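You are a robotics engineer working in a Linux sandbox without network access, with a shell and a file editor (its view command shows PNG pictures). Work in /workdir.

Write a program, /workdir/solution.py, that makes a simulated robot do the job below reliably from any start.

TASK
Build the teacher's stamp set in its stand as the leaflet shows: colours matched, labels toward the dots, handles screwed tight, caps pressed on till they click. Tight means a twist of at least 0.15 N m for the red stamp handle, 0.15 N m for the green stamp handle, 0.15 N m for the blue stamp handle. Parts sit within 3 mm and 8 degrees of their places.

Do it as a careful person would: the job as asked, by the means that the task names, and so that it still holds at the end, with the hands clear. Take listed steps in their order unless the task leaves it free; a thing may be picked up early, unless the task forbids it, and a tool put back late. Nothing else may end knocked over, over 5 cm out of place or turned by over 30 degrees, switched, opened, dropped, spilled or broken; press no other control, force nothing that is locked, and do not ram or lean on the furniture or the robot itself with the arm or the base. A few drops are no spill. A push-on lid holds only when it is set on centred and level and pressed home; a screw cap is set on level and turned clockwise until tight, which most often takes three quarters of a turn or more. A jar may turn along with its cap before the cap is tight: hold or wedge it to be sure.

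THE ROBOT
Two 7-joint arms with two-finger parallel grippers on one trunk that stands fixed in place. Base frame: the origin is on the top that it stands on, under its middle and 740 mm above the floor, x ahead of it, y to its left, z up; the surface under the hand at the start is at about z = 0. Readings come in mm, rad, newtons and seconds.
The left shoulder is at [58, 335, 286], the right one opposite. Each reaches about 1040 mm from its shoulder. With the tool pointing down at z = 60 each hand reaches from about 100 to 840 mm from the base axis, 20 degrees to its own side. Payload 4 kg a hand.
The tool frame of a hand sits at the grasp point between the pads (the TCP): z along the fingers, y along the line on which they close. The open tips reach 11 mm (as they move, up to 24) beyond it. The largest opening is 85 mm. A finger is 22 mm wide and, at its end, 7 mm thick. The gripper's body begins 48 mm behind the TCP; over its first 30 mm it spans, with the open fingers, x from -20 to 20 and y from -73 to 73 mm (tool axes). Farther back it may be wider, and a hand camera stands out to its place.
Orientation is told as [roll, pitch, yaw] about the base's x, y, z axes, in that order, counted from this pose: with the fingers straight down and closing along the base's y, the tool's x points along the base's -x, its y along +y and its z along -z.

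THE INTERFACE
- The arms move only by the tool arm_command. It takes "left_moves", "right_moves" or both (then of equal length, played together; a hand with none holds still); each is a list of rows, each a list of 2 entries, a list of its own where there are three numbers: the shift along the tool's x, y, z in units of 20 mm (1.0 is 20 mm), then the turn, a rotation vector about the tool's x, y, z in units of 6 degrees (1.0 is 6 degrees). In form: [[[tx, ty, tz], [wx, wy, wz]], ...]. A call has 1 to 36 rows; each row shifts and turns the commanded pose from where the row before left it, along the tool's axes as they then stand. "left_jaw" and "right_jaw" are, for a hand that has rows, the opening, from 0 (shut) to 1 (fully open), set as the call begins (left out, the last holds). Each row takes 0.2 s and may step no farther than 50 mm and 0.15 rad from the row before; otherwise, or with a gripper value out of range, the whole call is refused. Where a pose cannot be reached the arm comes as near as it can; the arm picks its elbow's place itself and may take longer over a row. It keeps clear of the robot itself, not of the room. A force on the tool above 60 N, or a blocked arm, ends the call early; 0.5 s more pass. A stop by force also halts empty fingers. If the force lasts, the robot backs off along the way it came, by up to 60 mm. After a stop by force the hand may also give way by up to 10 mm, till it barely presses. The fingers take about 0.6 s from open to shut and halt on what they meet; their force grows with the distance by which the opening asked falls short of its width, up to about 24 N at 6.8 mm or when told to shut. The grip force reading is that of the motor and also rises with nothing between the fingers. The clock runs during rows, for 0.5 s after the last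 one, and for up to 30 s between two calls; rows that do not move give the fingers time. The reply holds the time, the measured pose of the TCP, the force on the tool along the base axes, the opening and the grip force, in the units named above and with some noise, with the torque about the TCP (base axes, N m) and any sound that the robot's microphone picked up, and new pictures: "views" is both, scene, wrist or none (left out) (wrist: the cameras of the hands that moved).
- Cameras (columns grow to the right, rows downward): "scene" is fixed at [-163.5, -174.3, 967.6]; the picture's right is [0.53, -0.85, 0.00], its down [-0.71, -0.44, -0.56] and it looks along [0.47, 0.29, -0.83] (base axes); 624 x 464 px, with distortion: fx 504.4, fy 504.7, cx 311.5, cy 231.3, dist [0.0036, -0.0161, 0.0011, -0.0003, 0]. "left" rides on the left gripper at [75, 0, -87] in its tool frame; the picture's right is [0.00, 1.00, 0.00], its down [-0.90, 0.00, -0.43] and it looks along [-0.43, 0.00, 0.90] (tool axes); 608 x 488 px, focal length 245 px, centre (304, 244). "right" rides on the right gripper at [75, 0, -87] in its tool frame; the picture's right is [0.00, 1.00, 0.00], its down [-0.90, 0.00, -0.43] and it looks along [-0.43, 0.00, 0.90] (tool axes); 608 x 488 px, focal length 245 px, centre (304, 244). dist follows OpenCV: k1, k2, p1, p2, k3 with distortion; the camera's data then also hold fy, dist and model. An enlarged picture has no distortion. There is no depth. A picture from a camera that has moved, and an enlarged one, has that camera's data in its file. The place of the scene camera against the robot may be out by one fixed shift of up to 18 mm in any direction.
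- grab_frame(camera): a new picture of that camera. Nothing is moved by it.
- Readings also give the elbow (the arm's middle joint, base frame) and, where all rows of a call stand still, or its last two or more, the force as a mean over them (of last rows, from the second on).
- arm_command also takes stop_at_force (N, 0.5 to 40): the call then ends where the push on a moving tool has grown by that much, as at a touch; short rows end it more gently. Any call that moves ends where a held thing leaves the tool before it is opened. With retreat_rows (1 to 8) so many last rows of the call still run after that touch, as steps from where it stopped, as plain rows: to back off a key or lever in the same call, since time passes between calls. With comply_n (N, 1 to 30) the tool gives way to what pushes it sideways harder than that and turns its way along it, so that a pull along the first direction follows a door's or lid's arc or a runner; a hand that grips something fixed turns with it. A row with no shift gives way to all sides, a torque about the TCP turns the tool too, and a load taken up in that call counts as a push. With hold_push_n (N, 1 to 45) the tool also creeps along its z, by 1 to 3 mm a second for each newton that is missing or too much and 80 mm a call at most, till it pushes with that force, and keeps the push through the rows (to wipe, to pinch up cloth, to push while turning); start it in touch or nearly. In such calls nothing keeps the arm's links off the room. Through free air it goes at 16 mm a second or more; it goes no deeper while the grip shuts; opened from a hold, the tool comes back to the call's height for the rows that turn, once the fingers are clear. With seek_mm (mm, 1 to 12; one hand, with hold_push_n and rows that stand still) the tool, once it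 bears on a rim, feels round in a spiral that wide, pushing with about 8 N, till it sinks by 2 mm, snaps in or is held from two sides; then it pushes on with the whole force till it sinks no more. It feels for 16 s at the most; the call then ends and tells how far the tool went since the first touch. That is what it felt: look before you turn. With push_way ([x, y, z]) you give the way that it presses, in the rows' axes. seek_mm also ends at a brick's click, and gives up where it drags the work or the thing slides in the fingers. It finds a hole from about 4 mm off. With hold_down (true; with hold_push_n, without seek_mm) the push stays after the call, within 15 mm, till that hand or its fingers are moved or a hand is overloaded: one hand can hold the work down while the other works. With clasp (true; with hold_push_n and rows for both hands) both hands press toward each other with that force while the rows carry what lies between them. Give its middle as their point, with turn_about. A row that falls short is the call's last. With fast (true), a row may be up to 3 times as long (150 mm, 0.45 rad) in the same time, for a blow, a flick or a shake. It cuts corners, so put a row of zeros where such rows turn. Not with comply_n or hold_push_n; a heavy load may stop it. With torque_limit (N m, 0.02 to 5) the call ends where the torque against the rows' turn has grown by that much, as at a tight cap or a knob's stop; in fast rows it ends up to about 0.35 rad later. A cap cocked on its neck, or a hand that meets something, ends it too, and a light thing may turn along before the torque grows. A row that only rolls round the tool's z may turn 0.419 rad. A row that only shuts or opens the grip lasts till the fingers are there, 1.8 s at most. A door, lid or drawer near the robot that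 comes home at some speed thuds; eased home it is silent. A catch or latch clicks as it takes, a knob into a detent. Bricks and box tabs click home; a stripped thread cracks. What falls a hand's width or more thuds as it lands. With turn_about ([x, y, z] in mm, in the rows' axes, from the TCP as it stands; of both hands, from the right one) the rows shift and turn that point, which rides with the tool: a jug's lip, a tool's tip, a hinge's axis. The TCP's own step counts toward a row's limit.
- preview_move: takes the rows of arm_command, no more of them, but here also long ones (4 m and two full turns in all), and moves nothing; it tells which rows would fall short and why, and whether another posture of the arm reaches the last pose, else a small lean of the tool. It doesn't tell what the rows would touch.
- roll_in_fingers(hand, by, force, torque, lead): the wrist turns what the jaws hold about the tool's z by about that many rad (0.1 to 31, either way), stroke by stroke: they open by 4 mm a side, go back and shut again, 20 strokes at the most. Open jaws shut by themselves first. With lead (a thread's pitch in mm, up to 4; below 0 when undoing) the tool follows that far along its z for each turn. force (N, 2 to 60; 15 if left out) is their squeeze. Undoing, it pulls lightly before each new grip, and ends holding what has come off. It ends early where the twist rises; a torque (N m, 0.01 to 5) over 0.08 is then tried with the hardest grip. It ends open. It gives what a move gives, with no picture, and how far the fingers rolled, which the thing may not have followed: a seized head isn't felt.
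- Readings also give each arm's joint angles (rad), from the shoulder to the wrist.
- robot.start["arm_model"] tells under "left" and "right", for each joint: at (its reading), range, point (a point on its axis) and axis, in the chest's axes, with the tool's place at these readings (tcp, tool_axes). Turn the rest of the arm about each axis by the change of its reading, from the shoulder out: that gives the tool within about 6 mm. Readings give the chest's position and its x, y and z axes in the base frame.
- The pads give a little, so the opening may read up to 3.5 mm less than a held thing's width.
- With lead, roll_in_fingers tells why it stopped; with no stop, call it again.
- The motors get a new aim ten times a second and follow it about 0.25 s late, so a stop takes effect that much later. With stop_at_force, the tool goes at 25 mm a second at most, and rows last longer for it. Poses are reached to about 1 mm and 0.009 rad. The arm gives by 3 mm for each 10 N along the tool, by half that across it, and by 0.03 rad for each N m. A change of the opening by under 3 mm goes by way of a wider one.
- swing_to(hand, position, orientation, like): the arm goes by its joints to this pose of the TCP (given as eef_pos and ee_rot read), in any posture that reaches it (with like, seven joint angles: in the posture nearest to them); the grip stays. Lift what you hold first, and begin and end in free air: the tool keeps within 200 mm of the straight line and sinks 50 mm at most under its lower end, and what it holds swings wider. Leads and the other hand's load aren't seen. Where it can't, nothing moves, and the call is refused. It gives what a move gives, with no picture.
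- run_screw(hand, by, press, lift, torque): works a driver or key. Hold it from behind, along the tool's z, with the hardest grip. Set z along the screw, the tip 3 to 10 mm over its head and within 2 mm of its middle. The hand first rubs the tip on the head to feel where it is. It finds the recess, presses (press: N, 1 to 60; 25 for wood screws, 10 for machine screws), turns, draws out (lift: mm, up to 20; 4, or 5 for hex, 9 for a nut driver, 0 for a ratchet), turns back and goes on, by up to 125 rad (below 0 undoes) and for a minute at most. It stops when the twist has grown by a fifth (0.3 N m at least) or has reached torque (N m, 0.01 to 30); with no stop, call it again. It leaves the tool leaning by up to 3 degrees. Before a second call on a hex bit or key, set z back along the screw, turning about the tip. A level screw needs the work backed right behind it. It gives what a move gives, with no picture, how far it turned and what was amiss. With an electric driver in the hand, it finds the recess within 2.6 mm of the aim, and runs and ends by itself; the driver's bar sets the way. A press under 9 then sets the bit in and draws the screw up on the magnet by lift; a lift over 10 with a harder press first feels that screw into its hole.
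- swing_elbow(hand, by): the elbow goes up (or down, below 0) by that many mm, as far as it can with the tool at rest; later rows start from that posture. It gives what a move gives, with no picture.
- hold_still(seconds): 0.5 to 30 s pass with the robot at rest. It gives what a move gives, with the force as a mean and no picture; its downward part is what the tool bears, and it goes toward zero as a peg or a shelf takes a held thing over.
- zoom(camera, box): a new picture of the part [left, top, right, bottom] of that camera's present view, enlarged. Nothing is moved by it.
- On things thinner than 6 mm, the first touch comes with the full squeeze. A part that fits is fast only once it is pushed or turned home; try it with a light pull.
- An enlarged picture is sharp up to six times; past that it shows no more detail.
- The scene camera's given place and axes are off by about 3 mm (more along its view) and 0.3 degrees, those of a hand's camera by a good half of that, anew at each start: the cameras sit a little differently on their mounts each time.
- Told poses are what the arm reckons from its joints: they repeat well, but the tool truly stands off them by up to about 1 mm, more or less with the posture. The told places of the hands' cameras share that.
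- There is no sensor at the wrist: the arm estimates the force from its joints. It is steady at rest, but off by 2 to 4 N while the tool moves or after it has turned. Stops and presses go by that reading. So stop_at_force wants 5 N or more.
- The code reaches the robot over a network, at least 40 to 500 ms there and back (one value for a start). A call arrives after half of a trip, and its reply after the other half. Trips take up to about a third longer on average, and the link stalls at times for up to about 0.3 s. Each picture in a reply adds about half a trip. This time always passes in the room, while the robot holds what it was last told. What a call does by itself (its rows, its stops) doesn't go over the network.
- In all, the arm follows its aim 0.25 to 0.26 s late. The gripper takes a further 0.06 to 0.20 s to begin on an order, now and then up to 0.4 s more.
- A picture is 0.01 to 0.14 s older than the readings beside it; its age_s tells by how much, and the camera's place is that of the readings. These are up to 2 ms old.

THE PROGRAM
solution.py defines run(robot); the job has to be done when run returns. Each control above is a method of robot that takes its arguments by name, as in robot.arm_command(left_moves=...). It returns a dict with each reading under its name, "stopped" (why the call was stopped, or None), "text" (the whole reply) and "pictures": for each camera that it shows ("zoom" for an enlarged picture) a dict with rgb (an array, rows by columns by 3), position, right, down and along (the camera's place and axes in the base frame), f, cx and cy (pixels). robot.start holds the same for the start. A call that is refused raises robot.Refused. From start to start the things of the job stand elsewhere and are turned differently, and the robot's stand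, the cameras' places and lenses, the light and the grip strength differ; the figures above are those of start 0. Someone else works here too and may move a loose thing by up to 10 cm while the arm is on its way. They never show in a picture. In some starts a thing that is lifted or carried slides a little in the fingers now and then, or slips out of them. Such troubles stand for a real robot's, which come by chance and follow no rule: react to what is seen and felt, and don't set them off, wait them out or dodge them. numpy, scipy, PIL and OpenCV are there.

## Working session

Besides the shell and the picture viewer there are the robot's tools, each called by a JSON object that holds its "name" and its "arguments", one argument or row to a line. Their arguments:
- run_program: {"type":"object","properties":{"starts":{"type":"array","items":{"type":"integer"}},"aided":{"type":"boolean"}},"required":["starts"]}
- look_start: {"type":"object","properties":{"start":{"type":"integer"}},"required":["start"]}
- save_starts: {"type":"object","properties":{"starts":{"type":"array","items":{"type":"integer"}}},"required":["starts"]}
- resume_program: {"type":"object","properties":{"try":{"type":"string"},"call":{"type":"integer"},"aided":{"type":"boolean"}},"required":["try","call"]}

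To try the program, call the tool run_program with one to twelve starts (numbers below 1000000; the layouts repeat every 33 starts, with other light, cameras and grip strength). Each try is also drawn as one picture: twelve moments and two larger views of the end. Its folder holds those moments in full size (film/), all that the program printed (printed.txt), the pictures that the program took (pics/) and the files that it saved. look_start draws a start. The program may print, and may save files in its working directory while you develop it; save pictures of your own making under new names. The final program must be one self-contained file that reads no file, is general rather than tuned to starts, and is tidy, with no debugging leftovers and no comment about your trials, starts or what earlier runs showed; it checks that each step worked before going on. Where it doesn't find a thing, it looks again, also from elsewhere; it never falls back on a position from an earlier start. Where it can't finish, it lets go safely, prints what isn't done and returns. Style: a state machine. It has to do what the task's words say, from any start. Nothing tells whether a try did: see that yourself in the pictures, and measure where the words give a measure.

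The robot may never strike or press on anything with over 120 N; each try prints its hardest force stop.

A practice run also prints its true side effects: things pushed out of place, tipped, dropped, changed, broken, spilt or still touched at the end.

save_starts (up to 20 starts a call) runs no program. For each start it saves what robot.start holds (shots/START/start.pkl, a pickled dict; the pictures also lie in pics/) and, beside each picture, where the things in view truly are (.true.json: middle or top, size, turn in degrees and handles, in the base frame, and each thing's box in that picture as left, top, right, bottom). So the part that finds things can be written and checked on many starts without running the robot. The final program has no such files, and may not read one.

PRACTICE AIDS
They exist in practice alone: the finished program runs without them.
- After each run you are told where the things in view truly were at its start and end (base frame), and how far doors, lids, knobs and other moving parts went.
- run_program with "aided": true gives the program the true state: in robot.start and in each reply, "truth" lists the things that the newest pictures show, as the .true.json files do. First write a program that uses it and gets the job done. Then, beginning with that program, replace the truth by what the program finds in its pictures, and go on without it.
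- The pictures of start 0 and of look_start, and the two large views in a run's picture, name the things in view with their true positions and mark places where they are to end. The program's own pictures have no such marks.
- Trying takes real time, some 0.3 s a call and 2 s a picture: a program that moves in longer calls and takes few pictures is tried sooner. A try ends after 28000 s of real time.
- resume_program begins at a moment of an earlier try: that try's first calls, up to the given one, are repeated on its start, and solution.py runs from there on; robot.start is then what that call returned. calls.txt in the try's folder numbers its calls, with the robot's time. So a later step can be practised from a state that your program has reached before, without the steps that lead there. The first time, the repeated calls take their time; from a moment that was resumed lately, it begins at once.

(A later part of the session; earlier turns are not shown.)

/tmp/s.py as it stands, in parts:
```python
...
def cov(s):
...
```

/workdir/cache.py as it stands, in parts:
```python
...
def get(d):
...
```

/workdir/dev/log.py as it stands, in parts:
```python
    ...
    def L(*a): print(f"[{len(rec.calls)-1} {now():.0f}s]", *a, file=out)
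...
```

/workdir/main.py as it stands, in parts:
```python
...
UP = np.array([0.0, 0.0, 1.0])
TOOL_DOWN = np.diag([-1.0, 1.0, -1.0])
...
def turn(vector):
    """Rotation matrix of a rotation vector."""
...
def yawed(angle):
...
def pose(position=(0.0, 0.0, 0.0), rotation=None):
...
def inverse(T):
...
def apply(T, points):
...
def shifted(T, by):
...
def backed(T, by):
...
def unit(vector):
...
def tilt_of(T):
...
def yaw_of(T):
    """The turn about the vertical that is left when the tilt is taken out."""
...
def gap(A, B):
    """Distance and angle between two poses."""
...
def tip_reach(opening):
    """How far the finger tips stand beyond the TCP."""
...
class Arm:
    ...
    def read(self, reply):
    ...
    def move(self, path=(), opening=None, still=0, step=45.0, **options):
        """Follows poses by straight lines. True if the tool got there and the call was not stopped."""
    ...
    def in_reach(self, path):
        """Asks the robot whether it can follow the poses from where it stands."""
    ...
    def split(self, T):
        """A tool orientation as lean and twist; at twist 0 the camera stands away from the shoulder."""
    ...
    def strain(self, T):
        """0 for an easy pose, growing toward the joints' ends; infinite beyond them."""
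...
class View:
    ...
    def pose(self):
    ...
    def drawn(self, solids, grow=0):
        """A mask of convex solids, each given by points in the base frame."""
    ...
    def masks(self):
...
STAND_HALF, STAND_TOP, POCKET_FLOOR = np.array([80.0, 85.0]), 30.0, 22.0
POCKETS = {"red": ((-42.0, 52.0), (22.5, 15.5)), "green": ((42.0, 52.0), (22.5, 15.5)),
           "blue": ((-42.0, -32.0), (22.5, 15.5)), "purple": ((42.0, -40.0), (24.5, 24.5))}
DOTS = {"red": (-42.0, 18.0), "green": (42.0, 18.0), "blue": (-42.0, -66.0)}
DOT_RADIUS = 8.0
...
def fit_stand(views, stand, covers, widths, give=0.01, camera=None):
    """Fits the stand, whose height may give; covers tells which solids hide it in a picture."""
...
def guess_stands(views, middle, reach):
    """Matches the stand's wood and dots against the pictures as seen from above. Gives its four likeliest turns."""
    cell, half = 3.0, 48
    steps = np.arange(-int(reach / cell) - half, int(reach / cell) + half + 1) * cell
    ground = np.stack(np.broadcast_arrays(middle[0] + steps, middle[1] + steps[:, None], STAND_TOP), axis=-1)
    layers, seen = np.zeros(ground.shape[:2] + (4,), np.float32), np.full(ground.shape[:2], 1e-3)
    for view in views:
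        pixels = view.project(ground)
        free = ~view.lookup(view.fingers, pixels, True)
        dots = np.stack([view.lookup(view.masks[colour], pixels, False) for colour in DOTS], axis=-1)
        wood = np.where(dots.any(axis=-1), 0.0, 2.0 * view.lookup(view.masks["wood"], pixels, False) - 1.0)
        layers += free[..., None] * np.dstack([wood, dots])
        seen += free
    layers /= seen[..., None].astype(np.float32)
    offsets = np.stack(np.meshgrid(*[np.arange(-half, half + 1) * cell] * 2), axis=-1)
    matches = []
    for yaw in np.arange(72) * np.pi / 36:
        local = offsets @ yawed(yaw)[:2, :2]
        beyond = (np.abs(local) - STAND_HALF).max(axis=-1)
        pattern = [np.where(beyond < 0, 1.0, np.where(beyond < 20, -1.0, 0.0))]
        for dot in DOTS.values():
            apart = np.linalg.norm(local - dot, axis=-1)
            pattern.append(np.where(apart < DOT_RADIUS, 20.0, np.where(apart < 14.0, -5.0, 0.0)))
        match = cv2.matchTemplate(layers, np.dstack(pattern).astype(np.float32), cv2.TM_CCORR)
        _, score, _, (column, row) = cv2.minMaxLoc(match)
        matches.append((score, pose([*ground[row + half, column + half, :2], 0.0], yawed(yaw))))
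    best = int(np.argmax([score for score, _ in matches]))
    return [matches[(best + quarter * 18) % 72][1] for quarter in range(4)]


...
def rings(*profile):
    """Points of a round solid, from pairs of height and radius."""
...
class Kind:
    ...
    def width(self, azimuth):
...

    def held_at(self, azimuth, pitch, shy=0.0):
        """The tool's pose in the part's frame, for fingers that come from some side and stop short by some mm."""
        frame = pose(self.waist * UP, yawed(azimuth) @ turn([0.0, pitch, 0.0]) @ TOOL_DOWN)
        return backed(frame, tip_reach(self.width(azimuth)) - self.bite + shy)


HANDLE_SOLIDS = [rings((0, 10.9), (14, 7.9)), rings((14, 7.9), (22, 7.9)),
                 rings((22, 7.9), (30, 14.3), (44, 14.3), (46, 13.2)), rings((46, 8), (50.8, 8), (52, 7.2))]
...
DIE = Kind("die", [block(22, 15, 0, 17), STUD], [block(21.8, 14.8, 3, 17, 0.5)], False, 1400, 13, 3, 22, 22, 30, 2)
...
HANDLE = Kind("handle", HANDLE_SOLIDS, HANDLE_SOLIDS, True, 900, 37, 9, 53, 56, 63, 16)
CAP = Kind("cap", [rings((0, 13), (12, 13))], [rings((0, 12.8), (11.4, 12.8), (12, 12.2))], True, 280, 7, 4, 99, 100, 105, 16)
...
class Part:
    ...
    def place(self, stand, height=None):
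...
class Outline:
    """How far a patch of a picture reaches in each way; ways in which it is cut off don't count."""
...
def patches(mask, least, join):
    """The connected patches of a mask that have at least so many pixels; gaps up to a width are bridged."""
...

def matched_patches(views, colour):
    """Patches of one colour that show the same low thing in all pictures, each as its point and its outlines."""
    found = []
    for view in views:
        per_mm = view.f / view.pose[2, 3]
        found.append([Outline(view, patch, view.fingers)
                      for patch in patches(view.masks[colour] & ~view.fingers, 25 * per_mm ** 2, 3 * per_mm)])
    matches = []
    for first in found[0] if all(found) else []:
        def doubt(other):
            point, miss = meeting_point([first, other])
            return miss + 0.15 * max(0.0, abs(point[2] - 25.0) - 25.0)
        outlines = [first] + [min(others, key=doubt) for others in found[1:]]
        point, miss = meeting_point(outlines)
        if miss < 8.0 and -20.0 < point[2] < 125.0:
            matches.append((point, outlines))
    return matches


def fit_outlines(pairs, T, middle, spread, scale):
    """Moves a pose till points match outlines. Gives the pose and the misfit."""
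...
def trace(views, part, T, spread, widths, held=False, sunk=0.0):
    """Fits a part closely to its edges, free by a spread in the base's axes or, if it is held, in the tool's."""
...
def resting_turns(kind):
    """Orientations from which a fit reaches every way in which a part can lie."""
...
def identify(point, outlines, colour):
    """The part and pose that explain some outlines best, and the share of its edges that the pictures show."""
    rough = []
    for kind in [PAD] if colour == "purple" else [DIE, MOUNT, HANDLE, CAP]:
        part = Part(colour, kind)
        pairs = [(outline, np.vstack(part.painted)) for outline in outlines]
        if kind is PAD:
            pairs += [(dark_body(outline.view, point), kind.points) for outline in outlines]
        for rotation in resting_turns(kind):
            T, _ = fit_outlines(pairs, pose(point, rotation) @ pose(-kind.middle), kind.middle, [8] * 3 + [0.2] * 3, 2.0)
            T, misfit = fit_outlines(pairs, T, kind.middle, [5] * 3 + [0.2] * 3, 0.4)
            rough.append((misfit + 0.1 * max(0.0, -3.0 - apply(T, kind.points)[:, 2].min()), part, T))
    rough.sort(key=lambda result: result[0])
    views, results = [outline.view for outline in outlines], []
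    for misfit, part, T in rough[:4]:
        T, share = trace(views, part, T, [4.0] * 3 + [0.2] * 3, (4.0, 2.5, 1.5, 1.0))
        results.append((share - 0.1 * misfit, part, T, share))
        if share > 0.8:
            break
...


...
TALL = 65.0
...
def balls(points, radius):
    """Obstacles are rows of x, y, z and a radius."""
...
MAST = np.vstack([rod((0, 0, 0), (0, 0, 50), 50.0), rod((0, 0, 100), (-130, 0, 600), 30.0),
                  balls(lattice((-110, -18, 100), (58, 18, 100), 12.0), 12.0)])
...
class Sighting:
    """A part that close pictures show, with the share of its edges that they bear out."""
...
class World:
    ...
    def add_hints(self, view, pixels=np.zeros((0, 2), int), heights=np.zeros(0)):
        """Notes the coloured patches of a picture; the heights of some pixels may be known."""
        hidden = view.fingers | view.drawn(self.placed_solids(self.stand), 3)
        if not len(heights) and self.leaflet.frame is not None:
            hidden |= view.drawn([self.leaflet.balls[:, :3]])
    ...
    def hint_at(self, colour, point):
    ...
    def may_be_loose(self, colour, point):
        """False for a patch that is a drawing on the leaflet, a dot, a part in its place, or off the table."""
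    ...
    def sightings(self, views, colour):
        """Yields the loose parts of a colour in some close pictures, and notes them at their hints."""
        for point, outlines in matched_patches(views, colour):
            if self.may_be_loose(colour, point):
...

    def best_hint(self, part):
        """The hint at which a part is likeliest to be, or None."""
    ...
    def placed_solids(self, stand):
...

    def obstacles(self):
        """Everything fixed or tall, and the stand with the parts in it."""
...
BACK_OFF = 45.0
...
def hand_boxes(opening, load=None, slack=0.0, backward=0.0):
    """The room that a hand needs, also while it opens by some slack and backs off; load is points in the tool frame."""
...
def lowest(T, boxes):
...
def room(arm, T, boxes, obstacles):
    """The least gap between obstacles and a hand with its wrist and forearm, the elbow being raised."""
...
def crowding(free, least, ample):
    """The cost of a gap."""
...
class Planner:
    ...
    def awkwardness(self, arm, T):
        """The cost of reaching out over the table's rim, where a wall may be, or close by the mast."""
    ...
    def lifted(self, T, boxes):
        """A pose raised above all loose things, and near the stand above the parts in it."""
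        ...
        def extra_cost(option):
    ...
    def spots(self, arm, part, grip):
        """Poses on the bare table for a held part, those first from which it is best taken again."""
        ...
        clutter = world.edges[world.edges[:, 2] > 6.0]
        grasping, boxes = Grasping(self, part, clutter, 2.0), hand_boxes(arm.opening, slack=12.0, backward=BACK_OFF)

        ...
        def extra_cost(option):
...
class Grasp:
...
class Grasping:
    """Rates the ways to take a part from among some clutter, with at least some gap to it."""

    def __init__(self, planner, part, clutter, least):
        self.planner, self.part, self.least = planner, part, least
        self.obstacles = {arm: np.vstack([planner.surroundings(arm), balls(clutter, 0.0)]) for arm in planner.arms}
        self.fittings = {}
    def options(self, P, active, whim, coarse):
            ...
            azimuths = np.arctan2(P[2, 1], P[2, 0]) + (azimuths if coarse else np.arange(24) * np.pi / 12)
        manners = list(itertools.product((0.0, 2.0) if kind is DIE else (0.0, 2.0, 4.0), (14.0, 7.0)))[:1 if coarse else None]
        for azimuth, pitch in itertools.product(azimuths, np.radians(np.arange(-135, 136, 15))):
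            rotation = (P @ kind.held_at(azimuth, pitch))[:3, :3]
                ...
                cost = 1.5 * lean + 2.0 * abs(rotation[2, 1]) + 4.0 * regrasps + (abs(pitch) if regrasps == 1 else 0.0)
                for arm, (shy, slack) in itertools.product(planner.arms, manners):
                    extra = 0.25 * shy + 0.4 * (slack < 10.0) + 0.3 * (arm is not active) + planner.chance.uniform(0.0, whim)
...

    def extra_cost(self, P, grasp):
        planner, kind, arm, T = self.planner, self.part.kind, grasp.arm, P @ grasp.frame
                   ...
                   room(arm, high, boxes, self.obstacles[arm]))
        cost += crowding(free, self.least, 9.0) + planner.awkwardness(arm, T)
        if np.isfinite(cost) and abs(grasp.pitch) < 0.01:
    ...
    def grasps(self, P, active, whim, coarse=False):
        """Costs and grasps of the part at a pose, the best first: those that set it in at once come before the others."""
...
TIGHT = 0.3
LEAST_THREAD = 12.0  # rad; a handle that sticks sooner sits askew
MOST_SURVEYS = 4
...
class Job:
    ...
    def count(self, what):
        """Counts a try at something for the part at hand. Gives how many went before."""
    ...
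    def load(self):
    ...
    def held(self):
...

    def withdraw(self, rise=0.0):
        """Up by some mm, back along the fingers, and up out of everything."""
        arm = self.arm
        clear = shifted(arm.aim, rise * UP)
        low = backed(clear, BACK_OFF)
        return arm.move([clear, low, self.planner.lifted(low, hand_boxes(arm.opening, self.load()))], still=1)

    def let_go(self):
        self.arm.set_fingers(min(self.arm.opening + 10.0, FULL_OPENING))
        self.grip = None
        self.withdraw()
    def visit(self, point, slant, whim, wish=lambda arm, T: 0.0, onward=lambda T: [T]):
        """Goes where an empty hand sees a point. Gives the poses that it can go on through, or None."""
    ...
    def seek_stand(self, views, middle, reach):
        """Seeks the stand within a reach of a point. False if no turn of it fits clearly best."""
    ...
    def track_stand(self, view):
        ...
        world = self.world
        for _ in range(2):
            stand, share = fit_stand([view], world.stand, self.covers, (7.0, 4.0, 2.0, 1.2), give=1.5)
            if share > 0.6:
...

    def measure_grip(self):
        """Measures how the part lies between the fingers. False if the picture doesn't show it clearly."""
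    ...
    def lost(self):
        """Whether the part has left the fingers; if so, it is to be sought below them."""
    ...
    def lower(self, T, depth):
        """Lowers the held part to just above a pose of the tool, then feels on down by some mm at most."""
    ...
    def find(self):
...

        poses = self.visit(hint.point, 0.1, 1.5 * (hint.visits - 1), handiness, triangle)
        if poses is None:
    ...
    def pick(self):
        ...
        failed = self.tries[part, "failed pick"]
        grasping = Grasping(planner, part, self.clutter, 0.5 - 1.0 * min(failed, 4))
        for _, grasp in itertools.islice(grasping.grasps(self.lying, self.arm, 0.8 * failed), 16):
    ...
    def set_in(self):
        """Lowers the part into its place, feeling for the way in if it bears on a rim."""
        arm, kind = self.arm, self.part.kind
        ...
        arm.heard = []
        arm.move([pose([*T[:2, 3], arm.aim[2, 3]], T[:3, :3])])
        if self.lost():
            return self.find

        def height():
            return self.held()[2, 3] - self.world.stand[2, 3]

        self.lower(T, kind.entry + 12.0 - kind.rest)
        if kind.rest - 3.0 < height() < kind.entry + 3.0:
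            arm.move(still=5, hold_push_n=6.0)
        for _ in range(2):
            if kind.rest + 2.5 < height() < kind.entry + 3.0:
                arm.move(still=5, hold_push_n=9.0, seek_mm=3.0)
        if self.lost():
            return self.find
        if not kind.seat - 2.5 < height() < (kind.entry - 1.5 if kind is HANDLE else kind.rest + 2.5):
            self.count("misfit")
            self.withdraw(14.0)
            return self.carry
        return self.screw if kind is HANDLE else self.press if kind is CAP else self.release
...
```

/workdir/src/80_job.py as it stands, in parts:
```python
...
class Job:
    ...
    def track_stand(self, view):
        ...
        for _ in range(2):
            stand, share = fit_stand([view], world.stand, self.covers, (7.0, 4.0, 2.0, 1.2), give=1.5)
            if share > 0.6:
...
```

View /workdir/v/a.png

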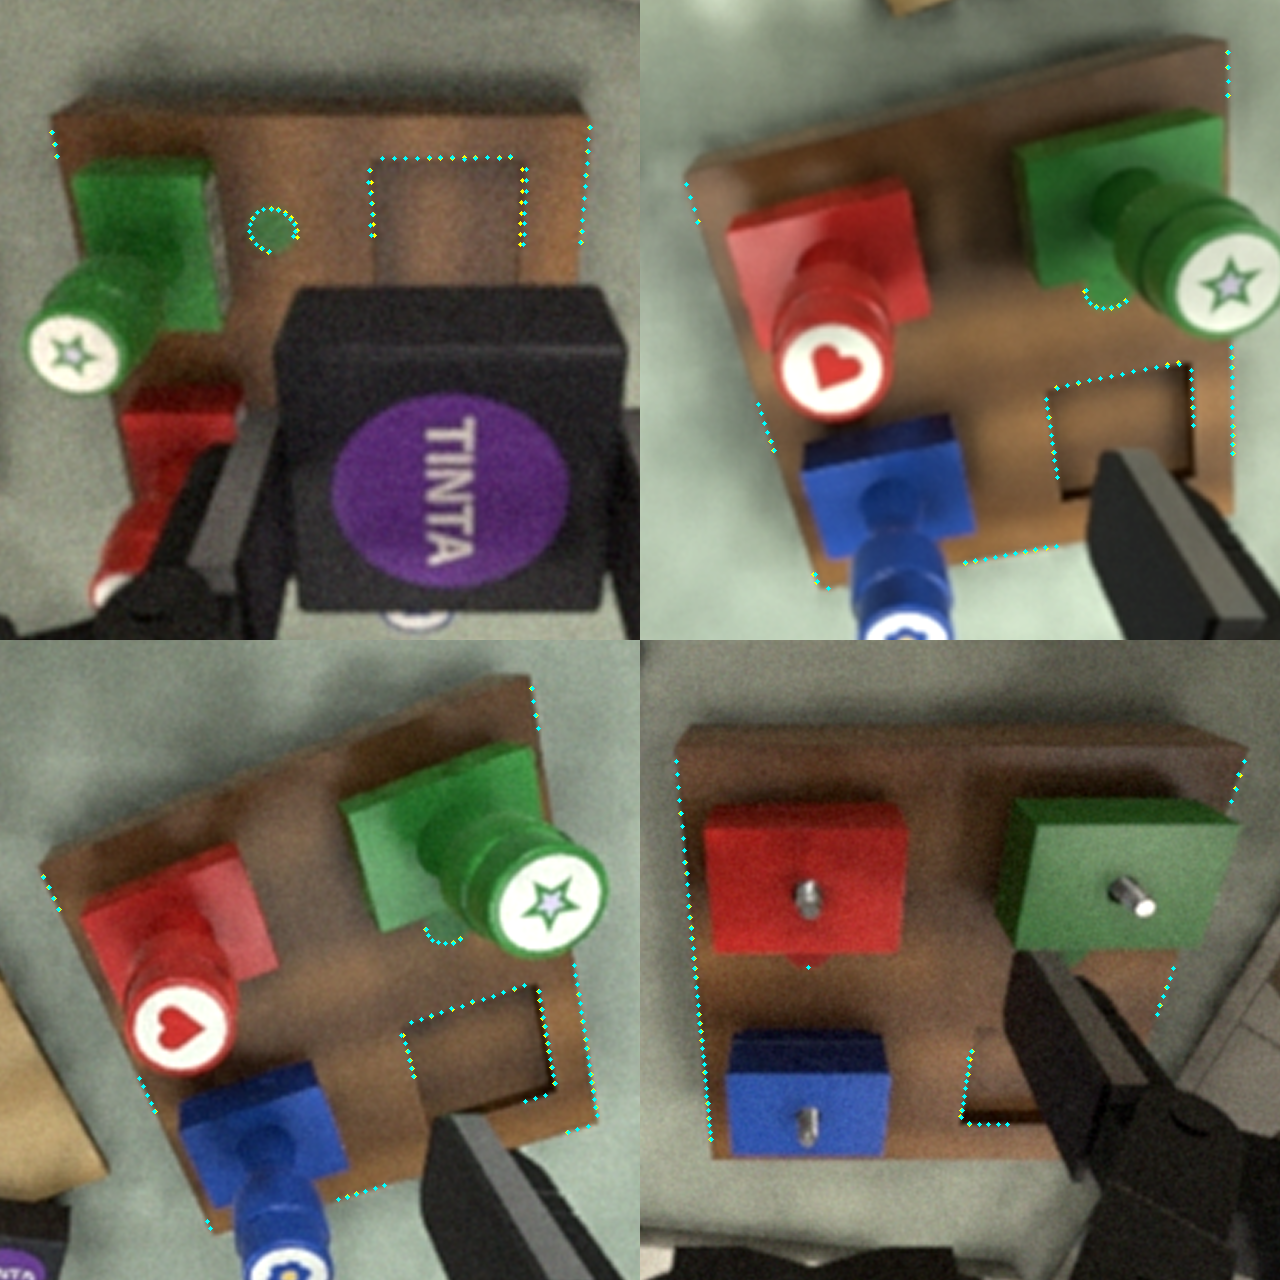

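```bash
cd /workdir && sed -i 's/sought = sum(max((each.free \& each.due).sum(), 0.3 \* len(each.free)) for each in crossings)/sought = sum(max((each.free \& each.due).sum(), min(0.3 * len(each.free), 60)) for each in crossings)/' src/45_edges.py && sed -i 's/(7.0, 4.0, 2.0, 1.2), give=1.5/(7.0, 4.0, 2.0, 1.5), give=1.5/' src/80_job.py && ./build.sh dev log; cat > /tmp/s3.py <<'EOF'
import sys; sys.path.insert(0,'/workdir'); sys.path.insert(0,'/tmp')
from s import *
Q=[];F=[];rng=np.random.default_rng(0)
for s in S:
    T,q=fit_stand([s['view']],pose([*s['prior'][:2,3],0],s['prior'][:3,:3]),cov(s),(7.,4.,2.,1.5),give=1.5); Q.append(q)
    for k in range(6):
        a=rng.integers(4)*np.pi/2+rng.normal()*.1; d=rng.choice([6,9,12,16,25,50,84])
        P=T@pose([d*np.cos(a),d*np.sin(a),0],yawed(rng.normal()*.02))
        T2,q2=fit_stand([s['view']],P,cov(s),(7.,4.,2.,1.5),give=1.5); F.append([d,gap(T,T2)[0],q2])
print(np.round(np.percentile(Q,[0,1,2,5,25,50]),2)); F=np.array(F); bad=F[F[:,1]>2]
for d in np.unique(F[:,0]): b=bad[bad[:,0]==d]; print(d,len(b),(F[:,0]==d).sum(),np.round(np.percentile(b[:,2],[50,90,99,100]),2) if len(b) else '')
EOF
python3 /tmp/s3.py
```

```text
[0.77 0.77 0.92 0.98 1.   1.  ]
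6.0 0 242 
9.0 47 240 [0.36 0.53 0.79 0.9 ]
12.0 161 226 [0.38 0.53 0.67 0.79]
16.0 223 227 [0.36 0.55 0.76 0.81]
25.0 246 246 [0.3  0.43 0.63 0.8 ]
50.0 239 239 [0.24 0.39 0.64 0.73]
84.0 242 242 [0.16 0.33 0.53 0.56]
```

```bash
cd /workdir && cat > ins.py <<'EOF'
import sys,re,numpy as np,pickle
from main import *
R={}
for d in sys.argv[1:]:
    calls=pickle.load(open(d+'/calls.pkl','rb')); L=open(d+'/log.txt').read().splitlines()
    for i,l in enumerate(L):
        m=re.match(r'\[(\d+) \d+s\] SET_IN (.*?) (left|right) cpu',l)
        if not m: continue
        blk=[]
        for x in L[i+1:]:
            if re.match(r'\[\d+ \d+s\] [A-Z]',x): nxt=x.split()[2]; break
            if 'togoal' in x: blk.append(x)
        if not blk: continue
        kind=m[2].split()[1]; col=m[2].split()[0]; c=int(re.match(r'\[(\d+)',blk[0])[1]); r=calls[c][2]
        tg=lambda x:np.array([float(a) for a in re.search(r'togoal \[(.*?)\]',x)[1].split()])
        tr={t['name']:t for t in r.get('truth') or []}; off=[np.nan]*2
        name='small ink pad' if kind=='pad' else f"{col} picture cap" if kind=='cap' else f"{col} stamp {kind}"
        Rm=Rotation.from_euler('xyz',r[m[3]+'_ee_rot']).as_matrix()@TOOL_DOWN
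        if name in tr and 'stamp stand' in tr:
            st=tr['stamp stand']; under={'mount':'die','handle':'die','cap':'handle'}.get(kind); u=tr.get(f"{col} stamp {under}")
            g=np.array(u['centre']) if u else apply(pose(st['centre'],yawed(np.radians(st['yaw']))),[*POCKETS['purple' if kind=='pad' else col][0],0])
            off=(Rm.T@((tr[name]['centre']-g)*[1,1,0]))[:2]-tg(blk[0])
        R.setdefault(kind,[]).append([*off,*tg(blk[0]),sum('seek=' in x for x in blk),nxt=='CARRY'])
for k,r in R.items():
    r=np.array(r,float); print(k,len(r),'percep err mean',np.round(np.nanmean(r[:,:2],0),2),'sd',np.round(np.nanstd(r[:,:2],0),2),'aim err sd',np.round(r[:,2:4].std(0),2),'seeks',np.bincount(r[:,4].astype(int)),'fails',int(r[:,5].sum()))
EOF
python3 ins.py runs/012_start*
```

```text
die 12 percep err mean [-0.68 -0.4 ] sd [0.74 0.77] aim err sd [0.65 0.58] seeks [3 9] fails 0
mount 12 percep err mean [-0.16 -0.89] sd [0.7  1.16] aim err sd [0.45 0.51] seeks [7 5] fails 0
handle 9 percep err mean [ 0.69 -0.91] sd [1.5  0.86] aim err sd [0.39 0.57] seeks [7 2] fails 0
cap 14 percep err mean [ 0.17 -1.37] sd [1.77 1.41] aim err sd [0.43 0.37] seeks [8 1 5] fails 5
pad 3 percep err mean [-0.38 -0.27] sd [0.44 0.89] aim err sd [0.22 0.37] seeks [1 2] fails 0
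```

```bash
cd /workdir && grep -h "fix" runs/012_start*/log.txt runs/011_start*/log.txt | sed 's/.*q /q /' | cut -c1-140; cat > /tmp/z.py <<'EOF'
import sys; sys.path.insert(0,'/workdir')
from cache import *
for d in ('runs/012_start14','runs/012_start1'):
  V={v.call:v for v in get(d)}; R=[]
  for c,v in V.items():
    if v.zoomed and c-1 in V and not V[c-1].zoomed and V[c-1].camera is v.camera:
        w=V[c-1]
        K=lambda u:np.array([[u.f,0,u.centre[0]],[0,u.f,u.centre[1]],[0,0,1]])
        H=K(v)@v.told[:3,:3].T@w.told[:3,:3]@np.linalg.inv(K(w))
        a=cv2.warpPerspective(w.rgb.mean(2).astype(np.float32),H,(608,488),flags=cv2.INTER_CUBIC); z=v.f/w.f
        b=cv2.GaussianBlur(v.rgb.mean(2).astype(np.float32),(0,0),z*.6)
        try: cc,Wm=cv2.findTransformECC(b,a,np.eye(2,3,dtype=np.float32),cv2.MOTION_TRANSLATION)
        except Exception: continue
        R.append([z,*(Wm[:,2]/z),cc])
  R=np.array(R); print(len(R),np.round(R.mean(0),2),np.round(R.std(0),2))
EOF
python3 /tmp/z.py
```

```text
q 0.94 ERR [ 0.2  1.1 -0. ] true y91.0 t0 n 4 fix [ 0.54 -1.09 -4.36] [ 0.02 -0.03 -0.03]
q 0.94 ERR [-0.6  1.5 -0. ] true y91.0 t0 n 4 fix [-0.42 -0.76 -0.11] [-0.16  0.    0.01]
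q 0.95 ERR [0.1 0.  0. ] true y-91.0 t0 n 4 fix [ 2.2  -0.39  1.03] [ 0.03 -0.01 -0.05]
q 0.94 ERR [ 0.2 -0.7  0. ] true y-91.0 t0 n 4 fix [ 1.55 -0.51 -1.07] [ 0.   -0.19 -0.11]
q 0.96 ERR [ 0.3 -0.1 -0. ] true y-7.0 t0 n 4 fix [ 0.09 -0.65  3.2 ] [-0.16 -0.02 -0.02]
q 0.92 ERR [-0.6 -0.7 -0. ] true y-7.0 t0 n 4 fix [-0.21  0.47 -2.7 ] [-0.05 -0.1  -0.03]
q 0.93 ERR [-2.1  1.6  0. ] true y0.0 t0 n 4 fix [-0.31  0.86 -1.7 ] [-0.12  0.19  0.09]
q 0.95 ERR [0.8 0.5 0. ] true y0.0 t0 n 4 fix [ 0.28 -0.13  3.37] [ 0.04 -0.1  -0.05]
q 0.93 ERR [-0.7  0.2 -0. ] true y-110.0 t0 n 4 fix [ 0.61  0.21 -2.14] [-0.09  0.   -0.03]
q 0.92 ERR [-0.7  0.7 -0. ] true y-110.0 t0 n 4 fix [-0.06 -0.65  0.03] [ 0.16 -0.02 -0.  ]
q 0.94 ERR [-0.   1.1 -0. ] true y91.0 t0 n 4 fix [ 1.51 -2.2  -4.06] [-0.2  -0.19 -0.21]
q 0.93 ERR [-0.7  1.5 -0. ] true y91.0 t0 n 4 fix [-1.67 -1.49  0.16] [-0.31  0.25  0.05]
q 0.95 ERR [ 0.3 -0.2 -0. ] true y-7.0 t0 n 4 fix [ 0.51 -0.78  3.32] [-0.19 -0.1  -0.05]
q 0.92 ERR [-0.6 -0.7 -0. ] true y-7.0 t0 n 4 fix [-0.4   0.04 -2.64] [-0.15 -0.05  0.  ]
q 0.94 ERR [-0.5 -0.3  0. ] true y9.0 t0 n 4 fix [ 2.54 -0.34  2.33] [ 0.05 -0.23 -0.05]
q 0.90 ERR [-0.9 -0.3  0. ] true y9.0 t0 n 4 fix [-0.93 -2.06 -1.01] [-0.08 -0.22 -0.03]
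q 0.92 ERR [ 0. -0. -0.] true y1.0 t0 n 4 fix [-0.73  0.2   1.09] [ 0.06  0.21 -0.1 ]
q 0.93 ERR [-0.9 -1.1 -0. ] true y1.0 t0 n 4 fix [-0.43  2.61  0.23] [0.16 0.14 0.2 ]
q 0.95 ERR [1.3 0.6 0. ] true y0.0 t0 n 4 fix [-0.98  0.1   0.45] [ 0.08 -0.16  0.13]
q 0.96 ERR [0.9 0.5 0. ] true y0.0 t0 n 4 fix [1.15 1.58 0.59] [ 0.21 -0.12  0.08]
left 4 [307.1 187. ] -91.3 [307.0, 187.0, 15.0] 1.0 [ 2.1  -0.34  0.58] [ 0.03  0.01 -0.04]
right 4 [307.2 186.3] -91.0 [307.0, 187.0, 15.0] 0.99 [ 1.47 -0.4  -1.63] [ 0.02 -0.17 -0.1 ]
31 [3.46 0.04 0.07 0.98] [0.63 0.08 0.08 0.01]
left 4 [324.2 126.2] 90.7 [324.0, 125.0, 15.0] 1.0 [ 0.48 -0.86 -4.74] [ 0.06 -0.01 -0.02]
right 4 [323.5 126.5] 90.6 [324.0, 125.0, 15.0] 0.99 [-0.49 -0.57 -0.43] [-0.13  0.02  0.02]
33 [3.37 0.01 0.09 0.98] [0.59 0.05 0.07 0.01]
```

```bash
cd /workdir && grep -A3 "PRESS" runs/012_start20/log.txt | cut -c1-200 | head -14; cat > /tmp/g.py <<'EOF'
import sys; sys.path.insert(0,'/workdir')
from main import *
import snap
job=snap.load('v/snap_012_start26_340.pkl'); pl=job.planner; P=job.lying; part=job.part
g=Grasping(pl,part,job.clutter,0.5); edges=job.world.edges; tall=balls(edges[edges[:,2]>TALL],3.0)
rows=[]
for cost,gr in g.options(P,job.arm,0.0,False):
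    T=P@gr.frame; boxes=hand_boxes(gr.width,slack=gr.slack); high=pl.lifted(backed(T,BACK_OFF),boxes); a=gr.arm
    st=a.strain(T)+a.strain(high)
    if not np.isfinite(st) or lowest(T,boxes)<1.5: continue
    b=hand_boxes(gr.width,slack=gr.slack,backward=BACK_OFF)
    r=[room(a,T,b,o) for o in (MAST,tall,balls(job.clutter,0.0))]+[room(a,high,boxes,o) for o in (MAST,tall)]
    rows.append((min(r),a.side,round(np.degrees(gr.azimuth)),round(np.degrees(gr.pitch)),gr.slack,round(T[2,3],1),np.round(-T[:3,2],2),np.round(T[:3,0],2),np.round(r,1)))
for r in sorted(rows,key=lambda r:-r[0])[:14]: print(*r[1:])
c=job.clutter; im=np.full((700,1400,3),255,np.uint8)
for pts,col in((MAST[:,:3],(200,200,200)),(tall[:,:3],(255,0,0)),(c,None),(apply(P,part.kind.points),(0,0,0))):
    for p in pts:
        k=col or tuple(int(v) for v in cv2.applyColorMap(np.uint8([[min(255,p[2]*2)]]),cv2.COLORMAP_JET)[0,0])
        cv2.circle(im,(int(250+3*p[0]),int(400-3*p[1])),2,k,-1); cv2.circle(im,(int(950+3*p[0]),int(600-3*p[2])),2,k,-1)
cv2.circle(im,(250,400),150,(0,0,0),1); cv2.imwrite('v/a.png',im)
EOF
python3 /tmp/g.py
```

```text
[719 1610s] PRESS blue cap left cpu 316 real 2324
[720 1612s]    move l hold=16.0 at [ 106.3 -138.6  127.4] w 25.6 F [-0.5, 4.4, 15.6] togoal [1.5 0.1] h 98.9  ['heard: snap']
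[722 1616s]    move l X  at [ 106.7 -137.5  164. ] off [ 0.8  0.9 -9.8] w 35.5 F [-1.1, -0.1, 0.1]  
[722 1616s] VERIFY blue cap left cpu 316 real 2333
--
[763 1720s] PRESS green cap right cpu 325 real 2510
[764 1722s]    move r hold=16.0 at [198.6 -64.6 127.7] w 25.9 F [-2.9, -2.3, 14.2] togoal [ 1.3 -0.1] h 99.8  ['heard: snap']
[766 1726s]    move r X  at [197.6 -69.4 167.6] off [ 0.5  0.2 -6. ] w 35.5 F [1.3, -0.8, -0.7]  
[766 1726s] VERIFY green cap right cpu 325 real 2522
--
[797 1779s] PRESS red cap right cpu 337 real 2603
[798 1781s]    move r hold=16.0 at [116.  -53.6 127.3] w 25.6 F [-1.9, -1.1, 19.3] togoal [ 1.5 -0.2] h 100.9  ['heard: snap']
[800 1785s]    move r X  at [115.5 -54.6 166.8] off [-1.1 -0.5 -7. ] w 35.5 F [-0.4, -0.9, -1.7]  
[800 1785s] VERIFY red cap right cpu 337 real 2611
right 352 -135 7.0 27.0 [0.73 0.02 0.68] [ 0.68  0.02 -0.73] [-2.5 18.4  1.9 13.1  7.2]
left 352 -135 7.0 27.0 [0.73 0.02 0.68] [ 0.68  0.02 -0.73] [-2.5 18.4  1.9 13.1  7.2]
right 172 135 7.0 27.0 [0.73 0.02 0.68] [-0.68 -0.02  0.73] [-2.5 18.4  1.9 13.1  7.2]
left 172 135 7.0 27.0 [0.73 0.02 0.68] [-0.68 -0.02  0.73] [-2.5 18.4  1.9 13.1  7.2]
right 352 -135 14.0 27.0 [0.73 0.02 0.68] [ 0.68  0.02 -0.73] [-2.7 18.5 -1.2 13.1  8.7]
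left 352 -135 14.0 27.0 [0.73 0.02 0.68] [ 0.68  0.02 -0.73] [-2.7 18.5 -1.2 13.1  8.7]
right 172 135 14.0 27.0 [0.73 0.02 0.68] [-0.68 -0.02  0.73] [-2.7 18.5 -1.2 13.1  8.7]
left 172 135 14.0 27.0 [0.73 0.02 0.68] [-0.68 -0.02  0.73] [-2.7 18.5 -1.2 13.1  8.7]
right 172 120 7.0 30.2 [0.53 0.01 0.85] [-0.85 -0.02  0.53] [-3.4  0.6  1.6  7.1  0.7]
left 172 120 7.0 30.2 [0.53 0.01 0.85] [-0.85 -0.02  0.53] [-3.4  0.6  1.6  7.1  0.7]
right 352 -120 7.0 30.2 [0.53 0.01 0.85] [ 0.85  0.02 -0.53] [-3.4  0.6  1.6  7.1  0.7]
left 352 -120 7.0 30.2 [0.53 0.01 0.85] [ 0.85  0.02 -0.53] [-3.4  0.6  1.6  7.1  0.7]
right 172 120 14.0 30.2 [0.53 0.01 0.85] [-0.85 -0.02  0.53] [-3.6  0.6  1.5  7.1  3.8]
left 172 120 14.0 30.2 [0.53 0.01 0.85] [-0.85 -0.02  0.53] [-3.6  0.6  1.5  7.1  3.8]
```

View /workdir/v/a.png

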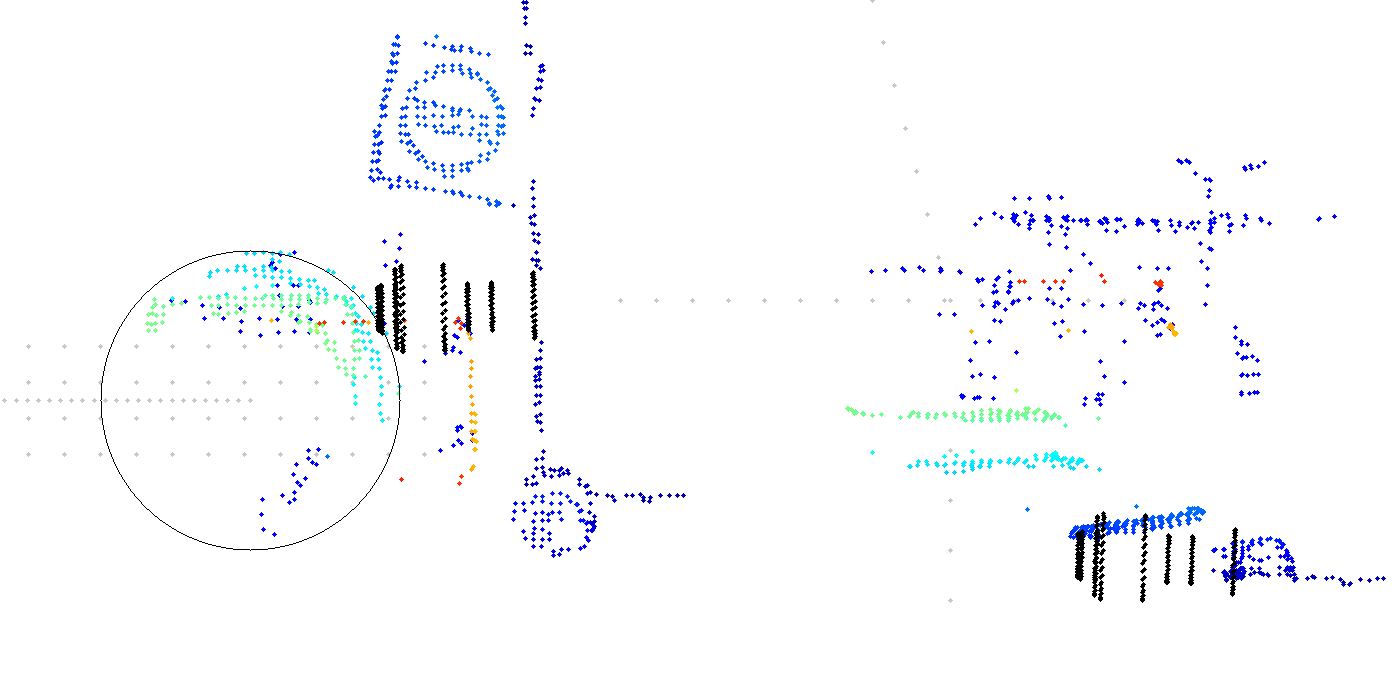

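```bash
cd /workdir && cat > ed.py <<'EOF'
class F:
    def __init__(s,p): s.p='/workdir/src/'+p if '/' not in p else p; s.s=open(s.p).read()
    def __enter__(s): return s
    def __exit__(s,t,*a):
        if t is None: open(s.p,'w').write(s.s)
    def rep(s,a,b):
        assert s.s.count(a)==1,(s.s.count(a),a); s.s=s.s.replace(a,b)
    def between(s,a,b,new):
        i=s.s.index(a); j=s.s.index(b,i+1); s.s=s.s[:i]+new+s.s[j:]
EOF
python3 - <<'EOF'
from ed import F
with F('55_parts.py') as f:
    f.between('    def held_at(','HANDLE_SOLIDS =','''    def held_at(self, azimuth, pitch, shy=0.0, aside=0.0):
        """The tool's pose in the part's frame, for fingers that come from some side; they may stop short or aside."""
        frame = pose(self.waist * UP, yawed(azimuth) @ turn([0.0, pitch, 0.0]) @ TOOL_DOWN)
        return frame @ pose([aside, 0.0, self.bite - shy - tip_reach(self.width(azimuth))])


''')
    f.between('def matched_patches(','    matches = []','''def matched_patches(views, colour, known):
    """Patches of one colour that show the same low thing in all pictures, each as its point and its outlines.

    Some known solids are left out.
    """
    found = []
    for view in views:
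        per_mm = view.f / view.pose[2, 3]
        cut = view.fingers | view.drawn(known, 2 * per_mm)
        found.append([Outline(view, patch, cut) for patch in patches(view.masks[colour] & ~cut, 25 * per_mm ** 2, 3 * per_mm)])
''')
    f.between('        for rotation in resting_turns(kind):','        T, share = trace(views, part, T, [4.0]','''        fits = []
        for rotation in resting_turns(kind):
            T, _ = fit_outlines(pairs, pose(point, rotation) @ pose(-kind.middle), kind.middle, [8] * 3 + [0.2] * 3, 2.0)
            T, misfit = fit_outlines(pairs, T, kind.middle, [5] * 3 + [0.2] * 3, 0.4)
            fits.append((misfit + 0.1 * max(0.0, -3.0 - apply(T, kind.points)[:, 2].min()), part, T))
        rough += sorted(fits, key=lambda fit: fit[0])[:2]
    views, results = [outline.view for outline in outlines], []
    for misfit, part, T in sorted(rough, key=lambda fit: fit[0])[:5]:
''')
with F('60_world.py') as f:
    f.rep('''        hidden = view.fingers | view.drawn(self.placed_solids(self.stand), 3)
''','''        hidden = view.fingers | view.drawn([solid for colour in POCKETS for solid in self.built(colour)], 4)
''')
    f.between('        for point, outlines in matched_patches(views, colour):','    def best_hint(','''        for point, outlines in matched_patches(views, colour, self.built(colour)):
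            whole, on_stand = np.mean([outline.free for outline in outlines]) > 0.6, self.on_stand(point, 0.0)
            if self.may_be_loose(colour, point) and (whole or not on_stand):
                hint = self.hint_at(colour, point)
                if whole:
                    part, T, share = identify(point, outlines, colour)
                    afloat = apply(T, part.kind.points)[:, 2].min() > 30.0 and not on_stand
                    if share > (0.75 if afloat else 0.58):
                        hint.kind, hint.point = part.kind, apply(T, part.kind.middle)
                        yield Sighting(part, T, share, hint)

''')
    f.rep('''    def obstacles(self):''','''    def built(self, colour):
        """The solids of one colour that belong to the stand: its dot, and the parts in their places."""
        if self.stand is None:
            return []
        dots = [apply(self.stand, rings((STAND_TOP, DOT_RADIUS)) + (*DOTS[colour], 0.0))] if colour in DOTS else []
        return dots + [apply(part.place(self.stand), solid)
                       for part in self.placed if part.colour == colour for solid in part.kind.solids]

    def obstacles(self):''')
with F('70_plan.py') as f:
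    f.rep("Grasping(self, part, clutter, 2.0)","Grasping(self, part, clutter)")
    f.rep('''    """Rates the ways to take a part from among some clutter, with at least some gap to it."""

    def __init__(self, planner, part, clutter, least):
        self.planner, self.part, self.least = planner, part, least
''','''    """Rates the ways to take a part from among some clutter."""

    def __init__(self, planner, part, clutter):
        self.planner, self.part = planner, part
''')
    f.between("        manners = list(","        for azimuth, pitch in","""        shies = (0.0, 2.0) if kind is DIE else (0.0, 2.0, 4.0)
        manners = [(shies[-1], 0.0, 14.0)] if coarse else list(itertools.product(shies, (0.0, -6.0, 6.0), (14.0, 7.0)))
""")
    f.between("                for arm, (shy, slack) in","    def extra_cost(self, P, grasp)","""                for arm, (shy, aside, slack) in itertools.product(planner.arms, manners):
                    extra = 0.25 * shy + 0.15 * abs(aside) + 0.4 * (slack < 10.0) + 0.3 * (arm is not active)
                    yield (cost + extra + planner.chance.uniform(0.0, whim),
                           Grasp(arm, azimuth, pitch, kind.held_at(azimuth, pitch, shy, aside), kind.width(azimuth), slack))

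""")
    f.rep("cost += crowding(free, self.least, 9.0) + planner.awkwardness(arm, T)","cost += crowding(free, -4.0, 9.0) + (free < 0.5) * (9.0 - 2.0 * free) + planner.awkwardness(arm, T)")
with F('80_job.py') as f:
    f.rep("Grasping(planner, part, self.clutter, 0.5 - 1.0 * min(failed, 4))","Grasping(planner, part, self.clutter)")
    f.between("    def withdraw(","    def let_go(",'''    def withdraw(self, rise=0.0):
        """Up by some mm, back along the fingers, and up out of everything; where the mast bars that, away from it."""
        arm = self.arm
        outward, boxes, paths = unit(arm.aim[:3, 3] * [1, 1, 0]), hand_boxes(arm.opening, self.load()), []
        for up, out in ((rise, 0.0), (0.0, 0.0), (0.0, 25.0), (0.0, 70.0)):
            low = shifted(backed(arm.aim, BACK_OFF), up * UP + out * outward)
            paths.append([shifted(arm.aim, up * UP), low, self.planner.lifted(low, boxes)])
        arm.move(next((path for path in paths if arm.in_reach(path)), paths[1]), still=1)

''')
    f.between("        for _ in range(2):\n            stand, share = fit_stand([view]","    def measure_grip(",'''        for least in (0.85, 0.7):
            stand, share = fit_stand([view], world.stand, self.covers, (7.0, 4.0, 2.0, 1.5), give=1.5)
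            if share > least:
                world.stand = stand
                return True
            if not self.seek_stand([view], world.stand[:2, 3], 170.0):
                break
        return False

''')
    f.rep("poses = self.visit(hint.point, 0.1, 1.5","poses = self.visit(hint.point, 0.25 if part.kind is HANDLE else 0.1, 1.5")
    f.between("        arm.move([pose([*T[:2, 3], arm.aim[2, 3]], T[:3, :3])])","        if not kind.seat - 2.5",'''        arm.move([pose([*T[:2, 3], arm.aim[2, 3]], T[:3, :3])])

        def height():
            return self.held()[2, 3] - self.world.stand[2, 3]

        for offset in PECKS if kind is CAP else PECKS[:2]:
            if self.lost():
                return self.find
            self.lower(shifted(T, offset), kind.entry + 12.0 - kind.rest)
            if kind.rest - 3.0 < height() < kind.entry + 3.0:
                arm.move(still=5, hold_push_n=6.0)
            if kind.rest + 2.5 < height() < kind.entry + 3.0 and kind is not CAP:
                arm.move(still=5, hold_push_n=9.0, seek_mm=3.0)
            if not kind.entry - 2.5 < height() < kind.entry + 3.0:
                break
            arm.move([shifted(arm.aim, 12.0 * UP)])
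        if self.lost():
            return self.find
''')
    f.rep('''"""Lowers the part into its place, feeling for the way in if it bears on a rim."""''','''"""Lowers the part into its place. On a rim it feels round; a cap would drag the stamp, so it is tried beside."""''')
    f.rep('''LEAST_THREAD =''','''PECKS = [np.zeros(3)] + [yawed(k * np.pi / 3) @ [1.9, 0.0, 0.0] for k in (0, 3, 1, 4, 2, 5)]
LEAST_THREAD =''')
EOF
sed -n '/    def set_in/,/    def screw/p' src/80_job.py; ./build.sh dev log; cat > /tmp/g.py <<'EOF'
import sys,time; sys.path.insert(0,'/workdir')
from main import *
import snap
f=lambda T:f"({T[0,3]:.0f},{T[1,3]:.0f},{T[2,3]:.0f} y{np.degrees(yaw_of(T)):.0f} t{np.degrees(tilt_of(T)):.0f})"
def show(job,P,clutter,n=4,**k):
    t=time.time()
    for c,g in itertools.islice(Grasping(job.planner,job.part,clutter).grasps(P,job.arm,0.0,**k),n):
        print('  ',round(c,1),g.arm.side,round(np.degrees(g.azimuth)),round(np.degrees(g.pitch)),g.slack,np.round(inverse(g.frame)[:3,3],1),round(time.time()-t,1))
job=snap.load('v/snap_012_start26_340.pkl'); show(job,job.lying,job.clutter)
for c in (389,412):
    job=snap.load(f'v/snap_012_start14_{c}.pkl'); t=time.time(); S=job.planner.spots(job.arm,job.part,job.grip); print(len(S),time.time()-t)
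    for P in S[:3]: print(f(P)); show(job,P,np.zeros((0,3)),1)
EOF
python3 /tmp/g.py
```

```text
    def set_in(self):
        """Lowers the part into its place. On a rim it feels round; a cap would drag the stamp, so it is tried beside."""
        arm, kind = self.arm, self.part.kind
        T = shifted(self.goal @ inverse(self.grip), UP * (kind.entry + 6.0 - kind.seat))
        arm.heard = []
        arm.move([pose([*T[:2, 3], arm.aim[2, 3]], T[:3, :3])])

        def height():
            return self.held()[2, 3] - self.world.stand[2, 3]

        for offset in PECKS if kind is CAP else PECKS[:2]:
            if self.lost():
                return self.find
            self.lower(shifted(T, offset), kind.entry + 12.0 - kind.rest)
            if kind.rest - 3.0 < height() < kind.entry + 3.0:
                arm.move(still=5, hold_push_n=6.0)
            if kind.rest + 2.5 < height() < kind.entry + 3.0 and kind is not CAP:
                arm.move(still=5, hold_push_n=9.0, seek_mm=3.0)
            if not kind.entry - 2.5 < height() < kind.entry + 3.0:
                break
            arm.move([shifted(arm.aim, 12.0 * UP)])
        if self.lost():
            return self.find
        if not kind.seat - 2.5 < height() < (kind.entry - 1.5 if kind is HANDLE else kind.rest + 2.5):
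            self.count("misfit")
            self.withdraw(14.0)
            return self.carry
        return self.screw if kind is HANDLE else self.press if kind is CAP else self.release

    def screw(self):
   26.6 right 352 -135 14.0 [26.2 -0.  -7.3] 2.3
   26.9 left 352 -135 14.0 [26.2 -0.  -7.3] 2.3
   27.4 right 172 135 14.0 [-26.2   0.   -7.3] 2.3
   27.8 left 172 135 14.0 [-26.2   0.   -7.3] 2.3
60 1.8313324451446533
(249,612,14 y0 t90)
   6.5 left 180 45 14.0 [-26.2  -0.   43. ] 0.1
(225,612,14 y0 t90)
   6.5 left 180 45 14.0 [-26.2  -0.   43. ] 0.1
(181,604,14 y-30 t90)
   6.5 left 180 45 14.0 [-26.2  -0.   43. ] 0.1
60 1.7038350105285645
(465,618,14 y-90 t90)
   6.5 left -167 45 14.0 [-26.2  -0.   43. ] 0.1
(489,618,14 y-90 t90)
   6.5 left -167 45 14.0 [-26.2  -0.   43. ] 0.1
(427,635,14 y-60 t90)
   6.5 left -167 45 14.0 [-26.2  -0.   43. ] 0.1
```

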